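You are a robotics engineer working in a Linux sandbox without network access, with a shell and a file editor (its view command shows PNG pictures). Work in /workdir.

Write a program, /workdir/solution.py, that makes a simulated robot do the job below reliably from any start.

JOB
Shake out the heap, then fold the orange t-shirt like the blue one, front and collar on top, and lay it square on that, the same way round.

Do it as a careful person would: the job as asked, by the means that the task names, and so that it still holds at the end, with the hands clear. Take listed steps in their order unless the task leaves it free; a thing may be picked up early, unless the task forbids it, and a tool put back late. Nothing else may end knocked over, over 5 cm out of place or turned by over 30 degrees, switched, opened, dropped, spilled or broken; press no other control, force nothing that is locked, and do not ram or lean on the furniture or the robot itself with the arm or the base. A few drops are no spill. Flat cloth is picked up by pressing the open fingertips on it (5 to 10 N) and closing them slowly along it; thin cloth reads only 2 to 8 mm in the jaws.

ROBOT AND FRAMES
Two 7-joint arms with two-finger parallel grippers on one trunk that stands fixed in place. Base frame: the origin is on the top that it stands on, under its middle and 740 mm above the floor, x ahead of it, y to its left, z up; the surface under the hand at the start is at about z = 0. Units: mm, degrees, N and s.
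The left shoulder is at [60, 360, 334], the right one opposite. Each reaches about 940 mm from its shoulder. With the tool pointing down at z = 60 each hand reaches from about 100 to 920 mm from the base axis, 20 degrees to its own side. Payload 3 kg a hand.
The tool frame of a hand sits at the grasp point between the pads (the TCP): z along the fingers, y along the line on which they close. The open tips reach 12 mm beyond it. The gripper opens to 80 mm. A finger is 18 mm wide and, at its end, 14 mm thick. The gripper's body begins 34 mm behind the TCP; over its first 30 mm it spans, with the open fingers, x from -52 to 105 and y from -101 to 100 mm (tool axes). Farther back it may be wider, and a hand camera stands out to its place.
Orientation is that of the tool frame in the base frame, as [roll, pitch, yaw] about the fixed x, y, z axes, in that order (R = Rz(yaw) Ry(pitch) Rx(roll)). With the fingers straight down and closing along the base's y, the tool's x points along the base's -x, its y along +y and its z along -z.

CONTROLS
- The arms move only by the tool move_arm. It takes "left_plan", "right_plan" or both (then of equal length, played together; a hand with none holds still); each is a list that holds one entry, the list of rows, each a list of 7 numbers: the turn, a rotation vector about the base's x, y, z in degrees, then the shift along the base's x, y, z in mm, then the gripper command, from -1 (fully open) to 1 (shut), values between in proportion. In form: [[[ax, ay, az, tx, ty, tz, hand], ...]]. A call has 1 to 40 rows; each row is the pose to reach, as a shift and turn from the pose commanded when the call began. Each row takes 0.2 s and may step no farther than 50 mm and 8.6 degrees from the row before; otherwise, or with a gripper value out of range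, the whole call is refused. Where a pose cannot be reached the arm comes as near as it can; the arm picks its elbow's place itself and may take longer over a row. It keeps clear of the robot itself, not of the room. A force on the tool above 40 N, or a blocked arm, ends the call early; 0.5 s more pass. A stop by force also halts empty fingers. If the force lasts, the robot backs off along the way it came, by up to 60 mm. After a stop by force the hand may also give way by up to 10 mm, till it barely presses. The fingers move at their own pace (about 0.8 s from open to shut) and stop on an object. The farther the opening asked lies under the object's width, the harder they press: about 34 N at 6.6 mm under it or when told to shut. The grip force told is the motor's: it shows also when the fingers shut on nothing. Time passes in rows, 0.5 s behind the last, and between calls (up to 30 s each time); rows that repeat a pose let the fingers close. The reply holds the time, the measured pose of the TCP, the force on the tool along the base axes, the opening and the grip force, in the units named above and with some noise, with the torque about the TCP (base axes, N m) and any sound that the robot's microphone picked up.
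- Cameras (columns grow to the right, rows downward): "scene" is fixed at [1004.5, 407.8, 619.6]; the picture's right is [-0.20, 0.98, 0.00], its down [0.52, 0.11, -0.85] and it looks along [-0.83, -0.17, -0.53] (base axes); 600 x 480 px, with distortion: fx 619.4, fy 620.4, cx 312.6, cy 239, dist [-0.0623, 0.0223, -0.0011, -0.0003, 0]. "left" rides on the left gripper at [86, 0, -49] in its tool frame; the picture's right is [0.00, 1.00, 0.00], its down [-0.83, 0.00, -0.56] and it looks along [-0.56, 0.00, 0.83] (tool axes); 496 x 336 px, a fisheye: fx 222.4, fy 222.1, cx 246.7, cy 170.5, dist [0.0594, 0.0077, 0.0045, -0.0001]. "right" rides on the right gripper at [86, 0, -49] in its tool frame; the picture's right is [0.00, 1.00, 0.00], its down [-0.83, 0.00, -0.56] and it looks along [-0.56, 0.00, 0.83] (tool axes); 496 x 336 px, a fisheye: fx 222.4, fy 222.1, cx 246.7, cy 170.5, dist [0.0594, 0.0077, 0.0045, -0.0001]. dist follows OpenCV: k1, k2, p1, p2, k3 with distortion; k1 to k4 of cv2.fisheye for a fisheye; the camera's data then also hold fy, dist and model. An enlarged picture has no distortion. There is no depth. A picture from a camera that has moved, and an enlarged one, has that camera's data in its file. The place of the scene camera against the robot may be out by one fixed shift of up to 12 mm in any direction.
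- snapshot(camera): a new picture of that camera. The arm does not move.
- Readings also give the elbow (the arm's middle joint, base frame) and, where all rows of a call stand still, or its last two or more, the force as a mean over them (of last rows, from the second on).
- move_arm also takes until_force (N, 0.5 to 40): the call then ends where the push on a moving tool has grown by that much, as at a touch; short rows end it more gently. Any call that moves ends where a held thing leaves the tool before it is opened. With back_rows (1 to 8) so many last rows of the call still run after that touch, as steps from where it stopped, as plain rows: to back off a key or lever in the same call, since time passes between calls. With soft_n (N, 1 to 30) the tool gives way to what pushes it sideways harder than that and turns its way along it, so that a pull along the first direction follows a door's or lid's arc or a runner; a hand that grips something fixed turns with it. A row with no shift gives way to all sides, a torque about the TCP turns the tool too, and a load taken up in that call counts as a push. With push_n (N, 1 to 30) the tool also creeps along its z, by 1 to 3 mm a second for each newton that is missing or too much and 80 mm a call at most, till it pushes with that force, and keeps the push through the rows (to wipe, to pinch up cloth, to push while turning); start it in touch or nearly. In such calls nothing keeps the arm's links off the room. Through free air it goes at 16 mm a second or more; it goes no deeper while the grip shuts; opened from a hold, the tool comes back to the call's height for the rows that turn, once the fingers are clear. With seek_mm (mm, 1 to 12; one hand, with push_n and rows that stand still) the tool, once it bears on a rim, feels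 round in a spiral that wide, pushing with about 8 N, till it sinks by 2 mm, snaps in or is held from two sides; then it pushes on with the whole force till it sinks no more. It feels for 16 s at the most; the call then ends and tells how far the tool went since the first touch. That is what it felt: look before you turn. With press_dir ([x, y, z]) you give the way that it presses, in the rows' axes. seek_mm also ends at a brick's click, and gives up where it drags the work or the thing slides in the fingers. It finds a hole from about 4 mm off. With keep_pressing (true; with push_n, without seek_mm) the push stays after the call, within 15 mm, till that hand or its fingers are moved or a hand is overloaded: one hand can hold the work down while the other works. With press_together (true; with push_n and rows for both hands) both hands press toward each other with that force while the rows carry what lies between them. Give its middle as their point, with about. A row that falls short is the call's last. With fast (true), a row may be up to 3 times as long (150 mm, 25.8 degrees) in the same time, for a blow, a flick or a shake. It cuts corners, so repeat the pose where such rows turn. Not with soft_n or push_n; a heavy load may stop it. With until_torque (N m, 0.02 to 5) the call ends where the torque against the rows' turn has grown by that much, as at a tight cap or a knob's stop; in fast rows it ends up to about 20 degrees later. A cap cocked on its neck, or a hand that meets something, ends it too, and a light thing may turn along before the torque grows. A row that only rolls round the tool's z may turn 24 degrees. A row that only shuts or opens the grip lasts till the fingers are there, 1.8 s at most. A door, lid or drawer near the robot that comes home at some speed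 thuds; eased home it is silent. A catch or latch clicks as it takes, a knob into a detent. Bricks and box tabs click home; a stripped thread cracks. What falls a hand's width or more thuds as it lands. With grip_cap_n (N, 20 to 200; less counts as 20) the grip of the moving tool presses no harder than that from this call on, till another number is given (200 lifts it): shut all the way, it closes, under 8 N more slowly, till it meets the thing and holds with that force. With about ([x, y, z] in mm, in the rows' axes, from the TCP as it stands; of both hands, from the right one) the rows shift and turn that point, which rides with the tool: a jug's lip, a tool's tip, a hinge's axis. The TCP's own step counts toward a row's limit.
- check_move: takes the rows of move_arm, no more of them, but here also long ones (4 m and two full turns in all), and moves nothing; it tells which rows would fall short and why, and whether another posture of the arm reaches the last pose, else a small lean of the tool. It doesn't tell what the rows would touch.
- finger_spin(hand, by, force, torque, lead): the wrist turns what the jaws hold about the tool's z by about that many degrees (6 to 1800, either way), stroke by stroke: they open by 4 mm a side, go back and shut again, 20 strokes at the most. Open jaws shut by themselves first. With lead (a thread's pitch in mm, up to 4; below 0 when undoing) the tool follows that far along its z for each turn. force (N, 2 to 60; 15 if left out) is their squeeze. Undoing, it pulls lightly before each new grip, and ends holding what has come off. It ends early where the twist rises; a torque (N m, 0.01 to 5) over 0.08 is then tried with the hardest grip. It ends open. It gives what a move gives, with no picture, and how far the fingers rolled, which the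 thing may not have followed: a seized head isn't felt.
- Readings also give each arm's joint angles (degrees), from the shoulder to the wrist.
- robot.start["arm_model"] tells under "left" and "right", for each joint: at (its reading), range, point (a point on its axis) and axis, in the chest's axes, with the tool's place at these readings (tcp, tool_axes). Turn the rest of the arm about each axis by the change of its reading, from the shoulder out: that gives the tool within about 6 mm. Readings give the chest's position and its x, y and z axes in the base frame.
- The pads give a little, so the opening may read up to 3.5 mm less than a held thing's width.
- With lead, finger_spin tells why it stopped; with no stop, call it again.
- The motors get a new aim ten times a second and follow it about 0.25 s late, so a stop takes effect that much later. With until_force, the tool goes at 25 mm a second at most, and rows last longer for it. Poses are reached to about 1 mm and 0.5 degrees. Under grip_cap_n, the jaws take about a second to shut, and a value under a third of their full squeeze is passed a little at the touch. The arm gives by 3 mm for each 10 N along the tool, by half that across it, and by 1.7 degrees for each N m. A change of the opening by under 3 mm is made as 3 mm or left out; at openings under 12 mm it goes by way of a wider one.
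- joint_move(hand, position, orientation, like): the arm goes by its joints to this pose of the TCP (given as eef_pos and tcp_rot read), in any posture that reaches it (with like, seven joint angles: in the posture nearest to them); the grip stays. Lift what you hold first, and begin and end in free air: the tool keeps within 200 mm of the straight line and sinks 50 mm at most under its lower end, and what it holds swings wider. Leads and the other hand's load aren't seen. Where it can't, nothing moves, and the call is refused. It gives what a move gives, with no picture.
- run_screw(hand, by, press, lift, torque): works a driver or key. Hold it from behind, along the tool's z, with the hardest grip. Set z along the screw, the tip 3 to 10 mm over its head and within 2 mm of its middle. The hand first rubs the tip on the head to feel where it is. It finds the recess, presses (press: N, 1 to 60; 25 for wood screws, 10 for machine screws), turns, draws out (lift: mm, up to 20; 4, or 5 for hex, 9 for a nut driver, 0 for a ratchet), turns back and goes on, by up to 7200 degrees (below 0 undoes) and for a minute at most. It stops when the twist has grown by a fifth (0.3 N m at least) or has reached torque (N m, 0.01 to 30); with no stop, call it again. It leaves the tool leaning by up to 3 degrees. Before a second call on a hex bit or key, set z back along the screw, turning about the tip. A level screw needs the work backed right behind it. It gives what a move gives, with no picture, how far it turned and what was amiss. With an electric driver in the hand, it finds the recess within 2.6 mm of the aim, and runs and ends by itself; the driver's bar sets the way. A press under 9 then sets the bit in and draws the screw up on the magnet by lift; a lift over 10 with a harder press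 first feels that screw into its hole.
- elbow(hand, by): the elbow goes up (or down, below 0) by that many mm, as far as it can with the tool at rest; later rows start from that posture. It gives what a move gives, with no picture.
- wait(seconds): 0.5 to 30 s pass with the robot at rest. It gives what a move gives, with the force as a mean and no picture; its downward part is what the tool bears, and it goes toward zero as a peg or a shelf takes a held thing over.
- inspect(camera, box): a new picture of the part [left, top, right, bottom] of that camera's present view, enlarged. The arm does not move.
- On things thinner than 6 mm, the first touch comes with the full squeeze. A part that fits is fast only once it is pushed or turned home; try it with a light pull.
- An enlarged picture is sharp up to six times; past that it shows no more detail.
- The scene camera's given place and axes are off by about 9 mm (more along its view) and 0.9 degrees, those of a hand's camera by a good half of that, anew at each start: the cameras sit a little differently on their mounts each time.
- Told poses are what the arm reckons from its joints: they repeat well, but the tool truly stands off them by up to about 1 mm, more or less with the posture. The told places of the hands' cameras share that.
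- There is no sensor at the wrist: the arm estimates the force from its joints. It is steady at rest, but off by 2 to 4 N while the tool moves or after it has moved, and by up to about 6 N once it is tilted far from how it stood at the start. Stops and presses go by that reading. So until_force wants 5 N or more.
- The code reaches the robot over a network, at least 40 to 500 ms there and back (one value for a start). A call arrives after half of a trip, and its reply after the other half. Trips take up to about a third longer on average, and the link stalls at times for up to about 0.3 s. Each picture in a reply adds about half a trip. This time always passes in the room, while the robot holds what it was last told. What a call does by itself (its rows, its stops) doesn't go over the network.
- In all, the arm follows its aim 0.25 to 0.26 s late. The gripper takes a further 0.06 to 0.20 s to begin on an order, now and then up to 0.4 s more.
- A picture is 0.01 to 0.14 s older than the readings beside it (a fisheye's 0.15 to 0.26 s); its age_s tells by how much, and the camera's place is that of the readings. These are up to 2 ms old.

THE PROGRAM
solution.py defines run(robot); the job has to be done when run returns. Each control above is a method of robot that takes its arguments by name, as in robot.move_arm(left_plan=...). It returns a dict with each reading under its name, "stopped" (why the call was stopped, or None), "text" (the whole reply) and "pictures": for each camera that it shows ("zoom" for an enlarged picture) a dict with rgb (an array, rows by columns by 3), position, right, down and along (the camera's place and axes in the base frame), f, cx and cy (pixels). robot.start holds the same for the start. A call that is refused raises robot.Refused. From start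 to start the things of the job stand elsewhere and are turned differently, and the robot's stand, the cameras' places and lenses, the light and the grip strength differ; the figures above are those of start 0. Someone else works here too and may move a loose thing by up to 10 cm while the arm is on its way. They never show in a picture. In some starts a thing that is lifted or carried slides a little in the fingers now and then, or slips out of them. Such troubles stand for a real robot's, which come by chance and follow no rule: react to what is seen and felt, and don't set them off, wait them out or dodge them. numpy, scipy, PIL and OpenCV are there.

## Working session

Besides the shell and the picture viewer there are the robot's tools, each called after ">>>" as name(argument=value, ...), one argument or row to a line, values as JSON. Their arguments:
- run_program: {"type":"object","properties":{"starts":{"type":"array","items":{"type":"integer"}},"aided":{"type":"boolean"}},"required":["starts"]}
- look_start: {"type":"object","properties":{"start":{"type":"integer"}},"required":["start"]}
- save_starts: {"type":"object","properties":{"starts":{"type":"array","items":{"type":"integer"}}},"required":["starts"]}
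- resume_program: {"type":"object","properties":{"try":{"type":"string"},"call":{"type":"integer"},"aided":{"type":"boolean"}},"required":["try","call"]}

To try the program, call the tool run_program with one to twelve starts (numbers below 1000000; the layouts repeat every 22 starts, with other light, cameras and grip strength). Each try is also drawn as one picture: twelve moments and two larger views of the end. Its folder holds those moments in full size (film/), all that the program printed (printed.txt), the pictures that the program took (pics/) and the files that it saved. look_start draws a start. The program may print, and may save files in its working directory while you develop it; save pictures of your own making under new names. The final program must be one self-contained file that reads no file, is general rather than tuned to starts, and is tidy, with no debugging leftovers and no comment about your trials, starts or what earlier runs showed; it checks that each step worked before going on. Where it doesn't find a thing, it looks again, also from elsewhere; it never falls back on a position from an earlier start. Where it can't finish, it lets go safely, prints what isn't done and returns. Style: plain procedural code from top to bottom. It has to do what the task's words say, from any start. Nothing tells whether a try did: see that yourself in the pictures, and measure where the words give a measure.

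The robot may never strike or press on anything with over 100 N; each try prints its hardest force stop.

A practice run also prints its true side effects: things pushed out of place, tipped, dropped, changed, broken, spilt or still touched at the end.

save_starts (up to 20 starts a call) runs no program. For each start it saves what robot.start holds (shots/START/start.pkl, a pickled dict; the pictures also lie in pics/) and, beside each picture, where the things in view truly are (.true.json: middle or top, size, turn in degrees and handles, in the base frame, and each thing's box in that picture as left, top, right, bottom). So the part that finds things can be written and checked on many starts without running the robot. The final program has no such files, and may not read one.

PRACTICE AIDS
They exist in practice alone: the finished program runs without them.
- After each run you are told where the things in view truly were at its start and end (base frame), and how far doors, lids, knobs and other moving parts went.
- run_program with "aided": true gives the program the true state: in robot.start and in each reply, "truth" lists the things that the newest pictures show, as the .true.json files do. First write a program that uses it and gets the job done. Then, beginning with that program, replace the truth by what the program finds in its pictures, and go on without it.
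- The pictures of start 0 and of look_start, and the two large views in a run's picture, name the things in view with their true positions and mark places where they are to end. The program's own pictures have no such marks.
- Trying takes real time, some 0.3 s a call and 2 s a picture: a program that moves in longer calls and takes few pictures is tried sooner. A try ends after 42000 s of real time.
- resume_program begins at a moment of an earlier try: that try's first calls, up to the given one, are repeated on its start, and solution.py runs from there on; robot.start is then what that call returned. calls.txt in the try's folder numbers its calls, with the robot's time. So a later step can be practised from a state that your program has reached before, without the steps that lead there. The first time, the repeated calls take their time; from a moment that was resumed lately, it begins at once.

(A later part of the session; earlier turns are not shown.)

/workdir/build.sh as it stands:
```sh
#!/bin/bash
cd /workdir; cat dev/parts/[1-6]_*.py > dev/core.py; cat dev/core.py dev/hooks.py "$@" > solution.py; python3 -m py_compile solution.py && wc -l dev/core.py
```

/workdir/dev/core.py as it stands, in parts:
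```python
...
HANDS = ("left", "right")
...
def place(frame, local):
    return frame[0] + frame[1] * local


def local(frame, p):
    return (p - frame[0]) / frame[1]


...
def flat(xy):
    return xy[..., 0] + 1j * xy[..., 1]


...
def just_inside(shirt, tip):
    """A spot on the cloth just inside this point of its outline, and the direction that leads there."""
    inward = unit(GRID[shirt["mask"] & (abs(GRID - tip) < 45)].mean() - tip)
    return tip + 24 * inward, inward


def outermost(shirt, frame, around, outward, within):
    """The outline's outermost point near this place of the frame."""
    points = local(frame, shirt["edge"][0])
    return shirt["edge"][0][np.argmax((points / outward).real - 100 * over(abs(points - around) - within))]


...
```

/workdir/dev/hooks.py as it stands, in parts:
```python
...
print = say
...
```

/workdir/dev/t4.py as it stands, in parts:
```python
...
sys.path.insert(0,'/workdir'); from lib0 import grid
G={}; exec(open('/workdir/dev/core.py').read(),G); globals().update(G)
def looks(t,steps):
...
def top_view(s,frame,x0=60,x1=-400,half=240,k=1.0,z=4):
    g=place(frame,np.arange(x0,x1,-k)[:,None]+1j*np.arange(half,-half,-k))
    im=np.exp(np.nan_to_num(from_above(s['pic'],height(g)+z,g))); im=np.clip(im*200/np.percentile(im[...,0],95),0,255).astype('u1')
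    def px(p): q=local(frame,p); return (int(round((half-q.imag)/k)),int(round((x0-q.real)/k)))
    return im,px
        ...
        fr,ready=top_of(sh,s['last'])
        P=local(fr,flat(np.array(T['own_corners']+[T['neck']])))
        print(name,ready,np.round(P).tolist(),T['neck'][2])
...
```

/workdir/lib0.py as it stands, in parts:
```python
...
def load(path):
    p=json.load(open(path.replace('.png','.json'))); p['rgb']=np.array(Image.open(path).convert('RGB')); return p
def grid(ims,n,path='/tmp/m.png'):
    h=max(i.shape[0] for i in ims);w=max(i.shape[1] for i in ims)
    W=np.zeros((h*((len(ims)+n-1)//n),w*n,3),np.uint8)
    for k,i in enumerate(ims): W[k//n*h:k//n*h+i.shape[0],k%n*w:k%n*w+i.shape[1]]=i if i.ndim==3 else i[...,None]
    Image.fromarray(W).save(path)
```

View /tmp/m.png

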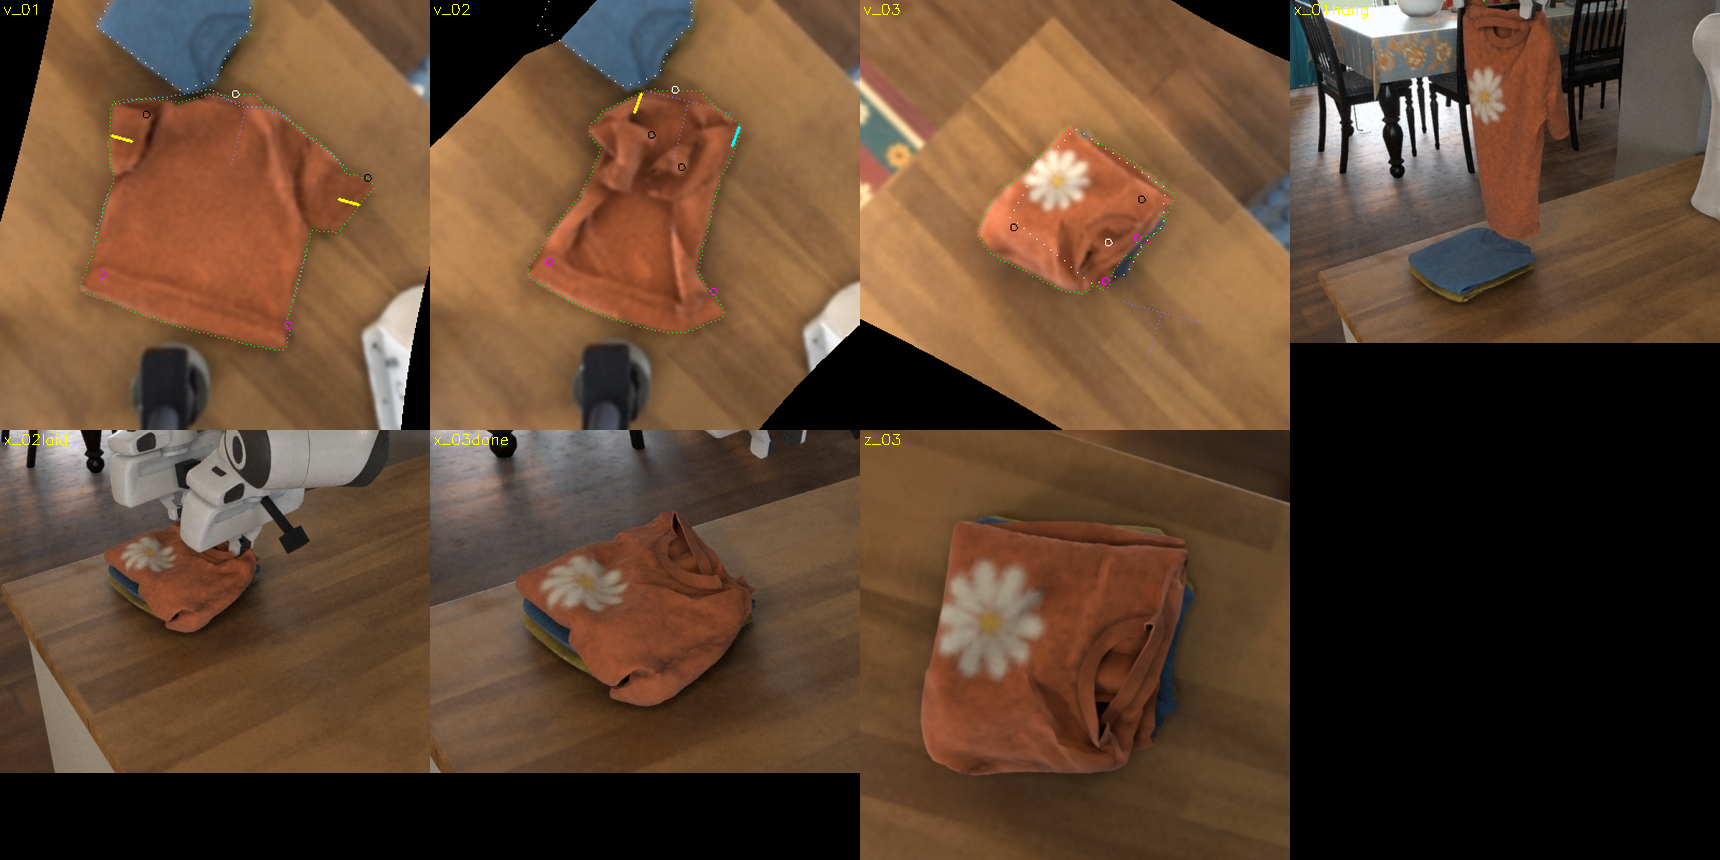

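```bash
cd /workdir; cut -c1-250 runs/016_start186/log.txt; grep -n -A16 'def grab2' dev/*.py | cut -c1-200 | head -24; cut -c1-200 runs/014_start186/log.txt | head -5; grep -h '  pile' runs/029_start{44,47,49,50,58,63}/log.txt | cut -c1-110 | head -50
```

```text
[pinched] t=101.5 real=25 l:[546, 150, 17, 0, 0] op 3.6 F [0.5, 2.7, 6.2] r:[440, -360, 299, 20, 0] op 80.0 F [-0.3, -1.2, 2.7]
     own [[273, -141, 2], [282, 146, 7], [542, 153, 1], [533, -138, 1]] neck [635, 1, 2] open 0.88 top 35.0
[swung] t=103.4 real=38 l:[540, 46, 26, 0, 0] op 3.6 F [0.0, -0.2, 2.3] r:[440, -360, 300, 20, 0] op 80.0 F [-1.2, -0.5, 2.1]
     own [[271, -139, 2], [290, 151, 10], [537, 48, 10], [533, -138, 1]] neck [635, 1, 2] open 0.74 top 35.0
[pinched] t=112.6 real=70 l:[440, 360, 300, -20, 0] op 79.8 F [-1.1, 0.3, 0.4] r:[546, -147, 19, 0, 0] op 5.2 F [0.4, -1.6, 5.1]
     own [[271, -139, 2], [289, 151, 9], [533, 41, 18], [533, -131, 0]] neck [636, 0, 2] open 0.74 top 35.0
[swung] t=115.3 real=89 l:[440, 360, 300, -20, 0] op 79.8 F [-0.9, 0.4, 0.4] r:[540, -45, 31, 0, 0] op 4.9 F [-0.8, -1.4, 3.3]
     own [[286, -140, 6], [289, 151, 9], [533, 41, 18], [529, -64, 13]] neck [635, 0, 2] open 0.61 top 37.0
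[sl] t=120.5 real=105 l:[497, 0, 318, 0, -25] op 79.8 F [-0.9, -1.7, 1.1] r:[440, -361, 300, 20, 0] op 80.0 F [0.1, 0.6, 1.2]
     own [[284, -141, 4], [289, 151, 9], [533, 41, 18], [529, -58, 22]] neck [635, 0, 2] open 0.61 top 35.0
[pinched] t=131.0 real=131 l:[602, 67, 18, -90, 10] op 2.2 F [-0.1, 0.5, 5.9] r:[601, -66, 17, 90, 10] op 2.3 F [1.7, -0.8, 6.6]
     own [[284, -141, 3], [288, 151, 8], [534, 45, 18], [529, -58, 23]] neck [628, -3, 3] open 0.61 top 35.0
[hang] t=135.1 real=160 l:[379, 67, 436, -90, 10] op 2.1 F [-1.0, -0.6, -0.1] r:[380, -66, 437, 90, 10] op 2.3 F [1.6, -0.6, 1.1]
     own [[364, 9, 77], [348, 34, 76], [334, 51, 341], [358, -85, 324]] neck [402, -3, 423] open 0.1 top 435.0
[mid] t=139.1 real=190 l:[499, 68, 170, -90, 10] op 2.1 F [-1.9, 0.1, -0.1] r:[500, -66, 171, 90, 10] op 2.3 F [1.1, -0.9, 0.5]
     own [[275, -4, 16], [274, 48, 26], [459, 56, 73], [461, -79, 59]] neck [521, -3, 157] open 0.34 top 169.0
[end] t=141.4 real=207 l:[305, 68, 41, -90, 10] op 2.1 F [-0.5, 0.5, 0.7] r:[304, -66, 40, 90, 10] op 2.3 F [1.1, 0.4, 2.7]
     own [[276, -4, 18], [277, 44, 25], [340, 30, 16], [336, -60, 7]] neck [327, -3, 33] open 0.24 top 39.0
[half] t=150.8 real=231 l:[498, 1, 320, 0, -25] op 80.0 F [-0.8, -0.6, -0.7] r:[441, -359, 299, 20, 0] op 79.8 F [0.5, 0.9, 1.7]
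     own [[276, -4, 16], [274, 42, 20], [341, 30, 18], [337, -60, 8]] neck [269, -1, 20] open 0.25 top 47.0
dev/c6.py:58:def grab2(E, d, gap, out=2, top=0, tilt=10, force=7):
dev/c6.py-59-    d = unit(d)
dev/c6.py-60-    C = {h: np.array(E[h], float) + d * (gap / 2 - out) for h in HANDS}
dev/c6.py-61-    e = unit(C["right"] - C["left"])
dev/c6.py-62-    Y = {h: heading(h, e * SIDE[h]) for h in HANDS}
dev/c6.py-63-    go({h: [pose(*(C[h] - e * SIDE[h] * 90), 200, Y[h], tilt, 0, gap)] for h in HANDS}, 100)
dev/c6.py-64-    go({h: [pose(*C[h], 70 + top), pose(z=35 + top), pose(z=24 + top)] for h in HANDS})
dev/c6.py-65-    go({h: [pose()] * 4 + [pose(*(C[h] + d * (gap - g) / 2), gap=g) for g in (gap * .7, max(gap * .4, 12), 0)] + [pose()] for h in HANDS}, push_n=force, press_dir=[0, 0, -1])
dev/c6.py-66-    log("pinched")
dev/c6.py-67-
dev/c6.py-68-
dev/c6.py-69-def swing2(v, hgt, z1=26, n=8, spread=0):
dev/c6.py-70-    v = np.array(v, float)
dev/c6.py-71-    e = unit(S["left"][:2] - S["right"][:2])
dev/c6.py-72-    go({h: [pose(*(S[h][:2] + v * (1 - np.cos(a)) / 2 + e * SIDE[h] * spread / 2), S[h][2] + (z1 - S[h][2]) * a / np.pi + hgt * np.sin(a)) for a in np.linspace(0, np.pi, n + 1)[1:]] for h
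dev/c6.py-73-    log("swung")
dev/c6.py-74-
[pinched] t=152.2 real=22 l:[603, 68, 18, -90, 10] op 3.2 F [1.7, -0.1, 7.3] r:[602, -66, 18, 90, 10] op 2.1 F [1.2, 0.7, 4.9]
     own [[271, -53, 15], [279, 54, 24], [536, 37, 26], [537, -46, 24]] neck [628, -4, 4] open 0.55 top 38.0
[hang] t=156.2 real=50 l:[379, 68, 437, -90, 10] op 3.2 F [-0.2, 1.6, -0.9] r:[380, -66, 438, 90, 10] op 2.1 F [1.2, 0.7, 2.6]
     own [[374, -13, 74], [366, 5, 81], [339, 68, 332], [341, -55, 327]] neck [403, -5, 424] open 0.09 top 435.0
[mid] t=160.2 real=75 l:[499, 68, 170, -90, 10] op 3.2 F [0.5, 1.1, 0.3] r:[499, -66, 170, 90, 10] op 2.1 F [0.1, 1.2, 0.0]
   pile (536,2)@-134 []
   pile (534,-3)@-134 [([537.0, -4.0, 30.0], 136.0), ([536.0, -12.0, 10.0], 133.0)]
   pile (390,14)@-120 []
   pile (511,-6)@-142 []
   pile (510,-10)@-142 [([514.0, -11.0, 30.0], 128.0), ([514.0, -18.0, 10.0], 126.0)]
   pile (511,-1)@-124 []
   pile (507,-6)@-124 [([513.0, -7.0, 30.0], 146.0), ([517.0, -17.0, 10.0], 144.0)]
   pile (488,-23)@-135 []
   pile (489,-28)@-135 [([488.0, -26.0, 30.0], 135.0), ([488.0, -34.0, 10.0], 133.0)]
   pile (486,-23)@-136 [([488.0, -26.0, 30.0], 135.0), ([488.0, -34.0, 10.0], 133.0)]
   pile (490,-28)@-135 [([488.0, -26.0, 30.0], 135.0), ([488.0, -34.0, 10.0], 133.0)]
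   pile (487,-24)@-136 [([488.0, -26.0, 30.0], 135.0), ([488.0, -34.0, 10.0], 133.0)]
   pile (525,-5)@-132 []
   pile (521,-8)@-132 [([527.0, -7.0, 30.0], 139.0), ([527.0, -16.0, 10.0], 136.0)]
   pile (525,-5)@-132 [([527.0, -7.0, 30.0], 139.0), ([527.0, -16.0, 10.0], 136.0)]
   pile (521,-7)@-132 [([527.0, -7.0, 30.0], 139.0), ([527.0, -16.0, 10.0], 136.0)]
   pile (525,-5)@-132 [([527.0, -7.0, 30.0], 139.0), ([527.0, -16.0, 10.0], 136.0)]
```

```bash
cd /workdir; for s in 47 51 53 58; do echo == $s; grep -E 'laid (tips|hem)' runs/029_start$s/log.txt | cut -c1-130 | head -3;  grep -E 'laid line' runs/029_start$s/log.txt | cut -c1-130 | head -3; done; python3 - <<'EOF'
import pickle,numpy as np
for i in range(20):
    s=pickle.load(open(f'/workdir/shots/{i}/start.pkl','rb'))['pictures']['scene']; print(i,np.round(s['position']),np.round(s['along'],2),round(s['f']),s['rgb'].shape[:2])
EOF
cat > dev/t5.py <<'EOF'
import sys; sys.path.insert(0,'/workdir/dev')
from t4 import *
ims=[]; t=sys.argv[1]; starts=sys.argv[2].split(',')
for name,s,sh,T in looks(t,['tips']):
    if name.split()[0] not in starts or any(s['now'][h][6]==0 for h in HANDS): continue
    fr=s['last']; im,px=top_view(s,fr,50,-250,230,1.06)
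    if T:
        for k,p in enumerate(flat(np.array(T['own_corners']+[T['neck']]))): cv2.circle(im,px(p),4,[(255,0,255),(255,0,255),(0,0,0),(0,0,0),(255,255,255)][k],2)
    cv2.line(im,px(place(fr,100j)),px(place(fr,-100j)),(0,255,0))
    ims.append(cv2.putText(im,name,(3,14),0,.5,(255,255,0),1))
grid(ims,4)
EOF
python3 dev/t5.py 029 47,51,53,58,63,49,274
```

```text
== 47
   laid tips (270,15)@0 t=114 c=53 l[110, 145, 130, -90, 31, -14] op 4.5 r[110, -115, 130, 90, 24, 11] op 5.9
   laid tips (274,-5)@-7 t=142 c=64 l[142, 144, 140, -98, 28, -11] op 4.3 r[108, -114, 140, 82, 24, 11] op 5.2
   laid tips (270,15)@0 t=191 c=86 l[110, 145, 130, -90, 31, -14] op 6.1 r[110, -115, 130, 90, 24, 11] op 6.1
   laid line (156,14)@128 t=50 c=27 r[320, -200, 150, 128, 4, 1] op 6.1
   laid line (185,-14)@-120 t=92 c=43 l[320, 220, 150, -120, 6, -1] op 4.7
   laid line (165,-54)@-120 t=170 c=76 l[300, 180, 150, -120, 4, -1] op 6.3
== 51
   laid tips (300,0)@0 t=105 c=51 l[110, 130, 100, -90, 27, -12] op 4.0 r[110, -130, 100, 90, 27, 12] op 4.6
   laid tips (300,0)@0 t=195 c=92 l[110, 130, 100, -90, 27, -12] op 5.0 r[110, -130, 100, 90, 27, 12] op 4.0
   laid tips (300,0)@0 t=292 c=133 l[110, 130, 100, -90, 27, -12] op 3.1 r[110, -130, 100, 90, 27, 12] op 5.0
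   laid line (240,130)@90 t=54 c=27 r[240, -140, 150, 90, 10, 3] op 6.0
   laid line (240,-130)@-90 t=83 c=41 l[240, 140, 150, -90, 10, -3] op 4.0
   laid line (240,-130)@-90 t=144 c=68 l[240, 140, 150, -90, 10, -3] op 3.8
== 53
   laid tips (300,0)@0 t=97 c=51 l[110, 130, 100, -90, 27, -12] op 4.8 r[110, -130, 100, 90, 27, 12] op 3.9
   laid hem (300,0)@0 t=135 c=70 l[110, 128, 156, -90, 27, -12] op 5.4 r[110, -128, 156, 90, 27, 12] op 4.2
   laid tips (300,0)@0 t=187 c=93 l[110, 130, 100, -90, 27, -12] op 3.9 r[110, -130, 100, 90, 27, 12] op 3.9
   laid line (197,109)@112 t=48 c=27 r[300, -140, 150, 112, 0, 0] op 6.0
   laid line (303,-169)@-68 t=76 c=41 l[200, 80, 150, -68, 2, -1] op 5.1
   laid line (197,109)@112 t=165 c=83 r[300, -140, 150, 112, 0, 0] op 3.9
== 58
   laid tips (360,-15)@0 t=103 c=50 l[170, 115, 100, -90, 17, -6] op 4.8 r[170, -145, 100, 90, 24, 9] op 5.4
   laid tips (360,-15)@0 t=204 c=91 l[170, 115, 100, -90, 17, -6] op 3.8 r[170, -145, 100, 90, 24, 9] op 3.8
   laid tips (360,15)@0 t=230 c=102 l[170, 145, 100, -90, 24, -9] op 3.8 r[170, -115, 100, 90, 17, 6] op 3.8
   laid line (250,-121)@-105 t=47 c=26 l[320, 140, 150, -105, 0, 0] op 6.1
   laid line (250,121)@105 t=76 c=40 r[320, -140, 150, 105, 0, 0] op 5.8
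   laid line (250,-121)@-105 t=146 c=67 l[320, 140, 150, -105, 0, 0] op 6.4
0 [1004.  408.  620.] [-0.83 -0.17 -0.53] 619 (480, 600)
1 [648. 443. 345.] [-0.4  -0.9  -0.15] 619 (480, 600)
2 [ 859. -801.  569.] [-0.55  0.65 -0.52] 619 (480, 600)
3 [859. 341. 843.] [-0.64 -0.36 -0.68] 619 (480, 600)
4 [839. 602. 691.] [-0.62 -0.45 -0.64] 590 (480, 600)
5 [1036.  285.  689.] [-0.84 -0.08 -0.54] 619 (480, 600)
6 [-45. 756. 406.] [ 0.75 -0.61 -0.27] 619 (480, 600)
7 [882. 312. 810.] [-0.72 -0.07 -0.69] 563 (480, 600)
8 [979. 498. 593.] [-0.82 -0.28 -0.5 ] 596 (480, 600)
9 [827. 646. 589.] [-0.67 -0.57 -0.48] 604 (480, 600)
10 [862. 263. 816.] [-0.67 -0.03 -0.74] 584 (480, 600)
11 [926. 826. 994.] [-0.5  -0.54 -0.68] 619 (480, 600)
12 [576. 634. 707.] [-0.48 -0.57 -0.67] 619 (480, 600)
13 [857. 311. 781.] [-0.61 -0.25 -0.75] 619 (480, 600)
14 [ 10. 615. 678.] [ 0.51 -0.59 -0.62] 619 (480, 600)
15 [1063.  464.  640.] [-0.84 -0.28 -0.47] 567 (480, 600)
16 [857. 719. 660.] [-0.53 -0.61 -0.59] 619 (480, 600)
17 [974. -15. 671.] [-0.72 -0.31 -0.62] 619 (480, 600)
18 [1041.  487.  600.] [-0.81 -0.34 -0.49] 577 (480, 600)
19 [236. 741. 616.] [ 0.23 -0.81 -0.53] 619 (480, 600)
```

View /tmp/m.png

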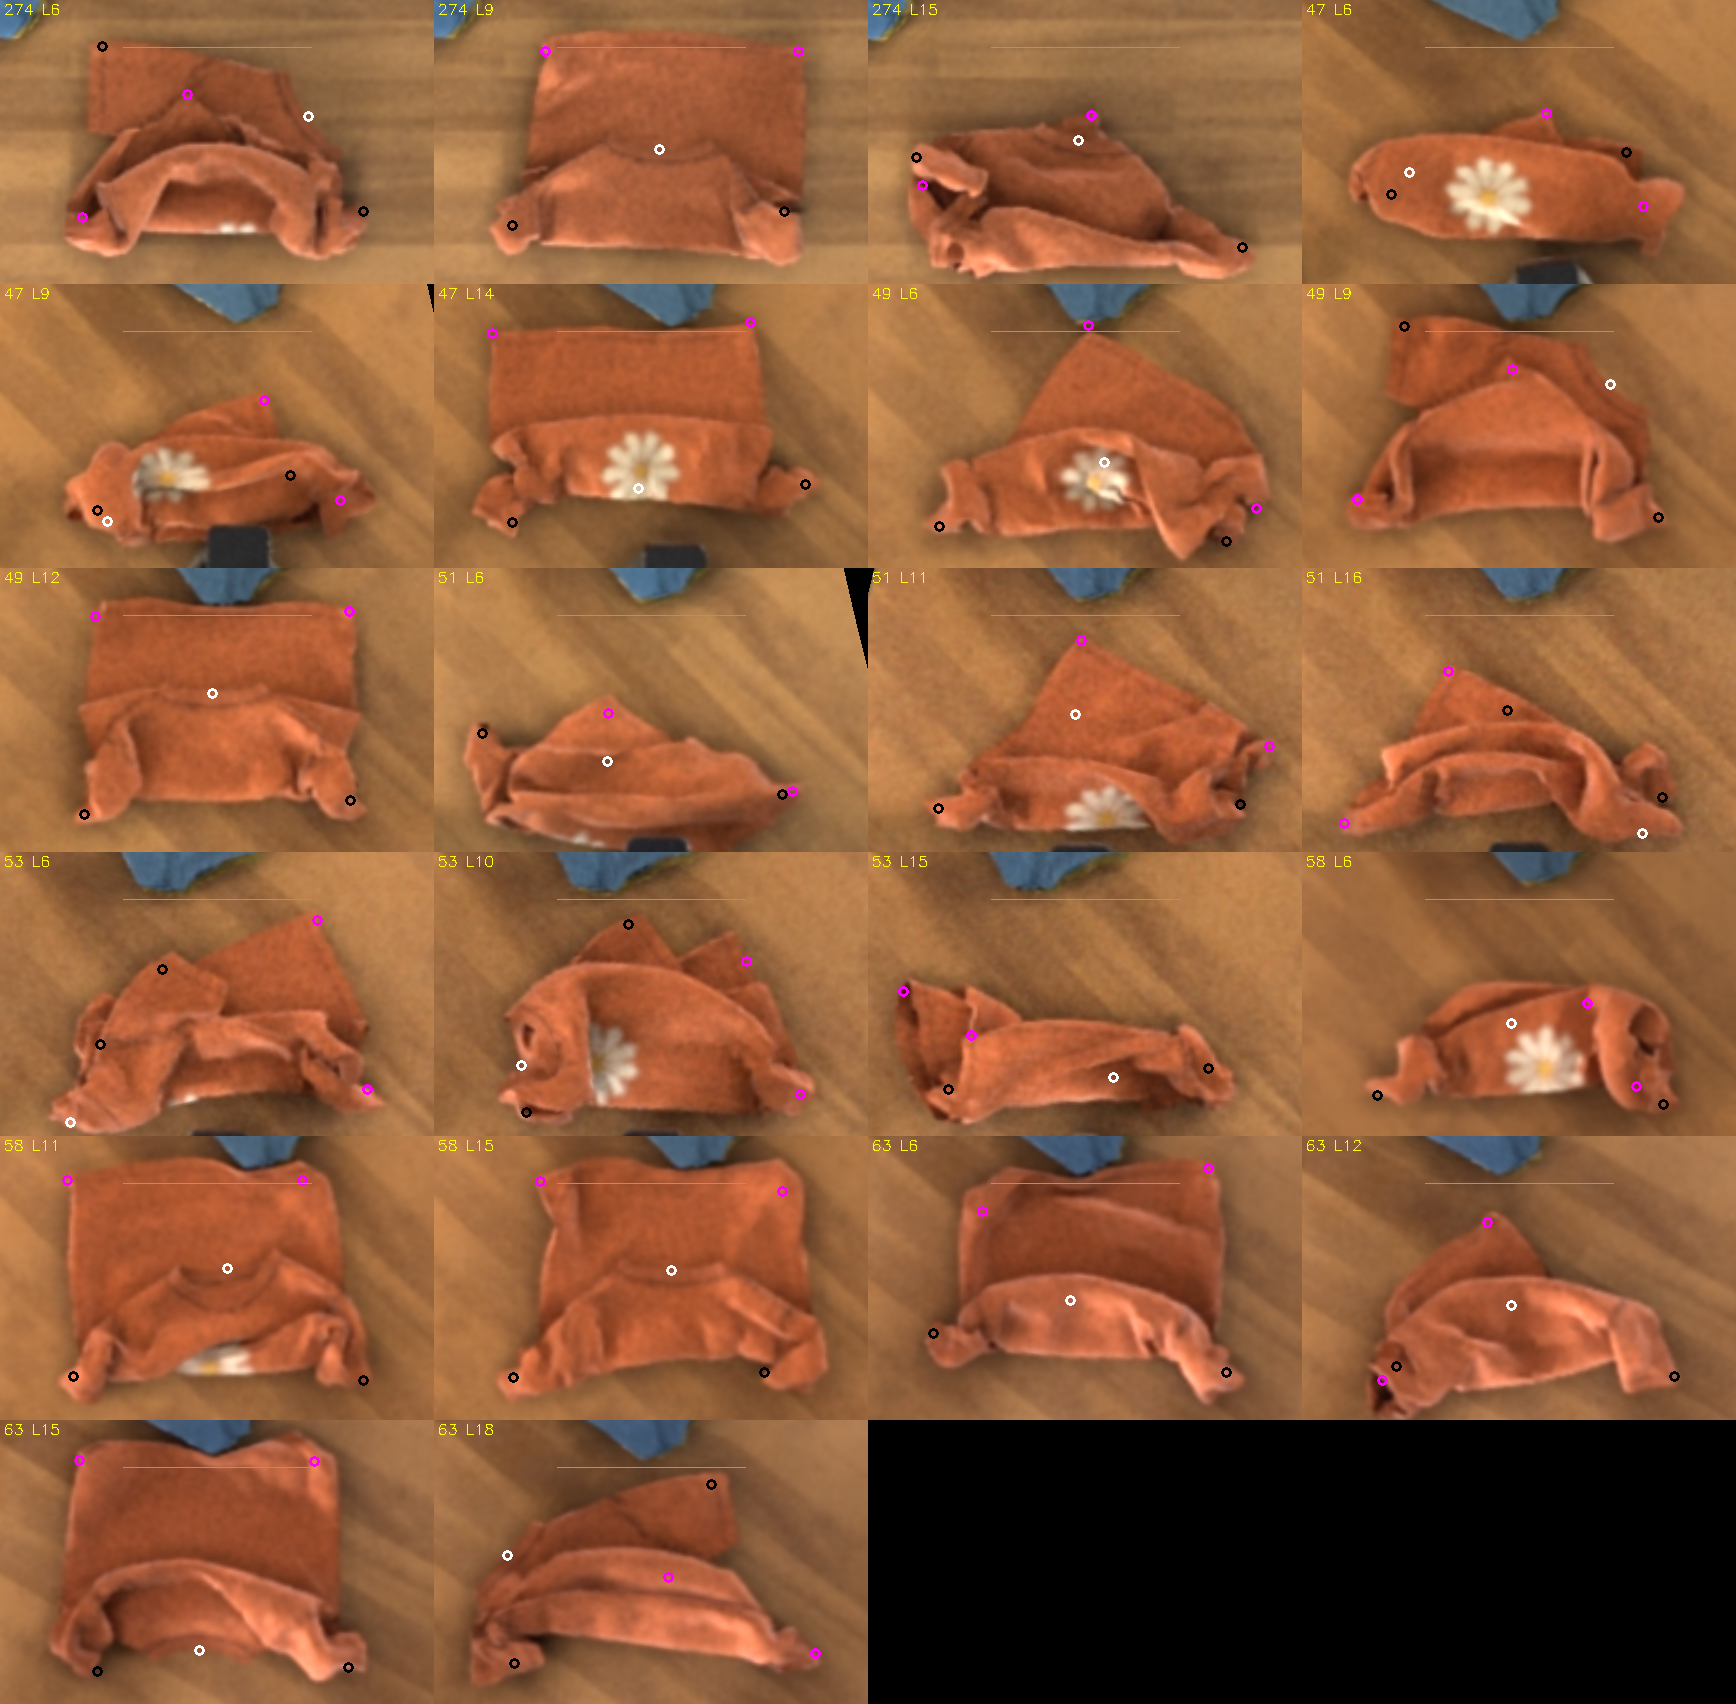

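```bash
cd /workdir; cat > dev/t6.py <<'EOF'
import sys; sys.path.insert(0,'/workdir/dev')
from t4 import *
ims=[]; t=sys.argv[1]
for name,s,sh,T in looks(t,['line']):
    held=[h for h in HANDS if s['now'][h][6]==0]
    if not held or not sh: continue
    fr=s['last']; tip=outermost(sh,fr,-120,1,220); drop=420+local(fr,tip).real
    if drop<float(sys.argv[2]): continue
    im,px=top_view(s,fr,50,-310,120,1.2)
    if T:
        for k,p in enumerate(flat(np.array(T['own_corners']+[T['neck']]))): cv2.circle(im,px(p),4,[(255,0,255),(255,0,255),(0,0,0),(0,0,0),(255,255,255)][k],2)
    cv2.drawMarker(im,px(just_inside(sh,tip)[0]),(0,255,0),0,9)
    ims.append(cv2.putText(im,name+f' {drop:.0f} '+str(s['now'][held[0]][6:7] and ''),(3,14),0,.5,(255,255,0),1))
grid(ims[:45],9)
EOF
sed -i "s/+str(s\['now'\]\[held\[0\]\]\[6:7\] and '')//" dev/t6.py; python3 dev/t6.py 029 345
```

```text
(no output)
```

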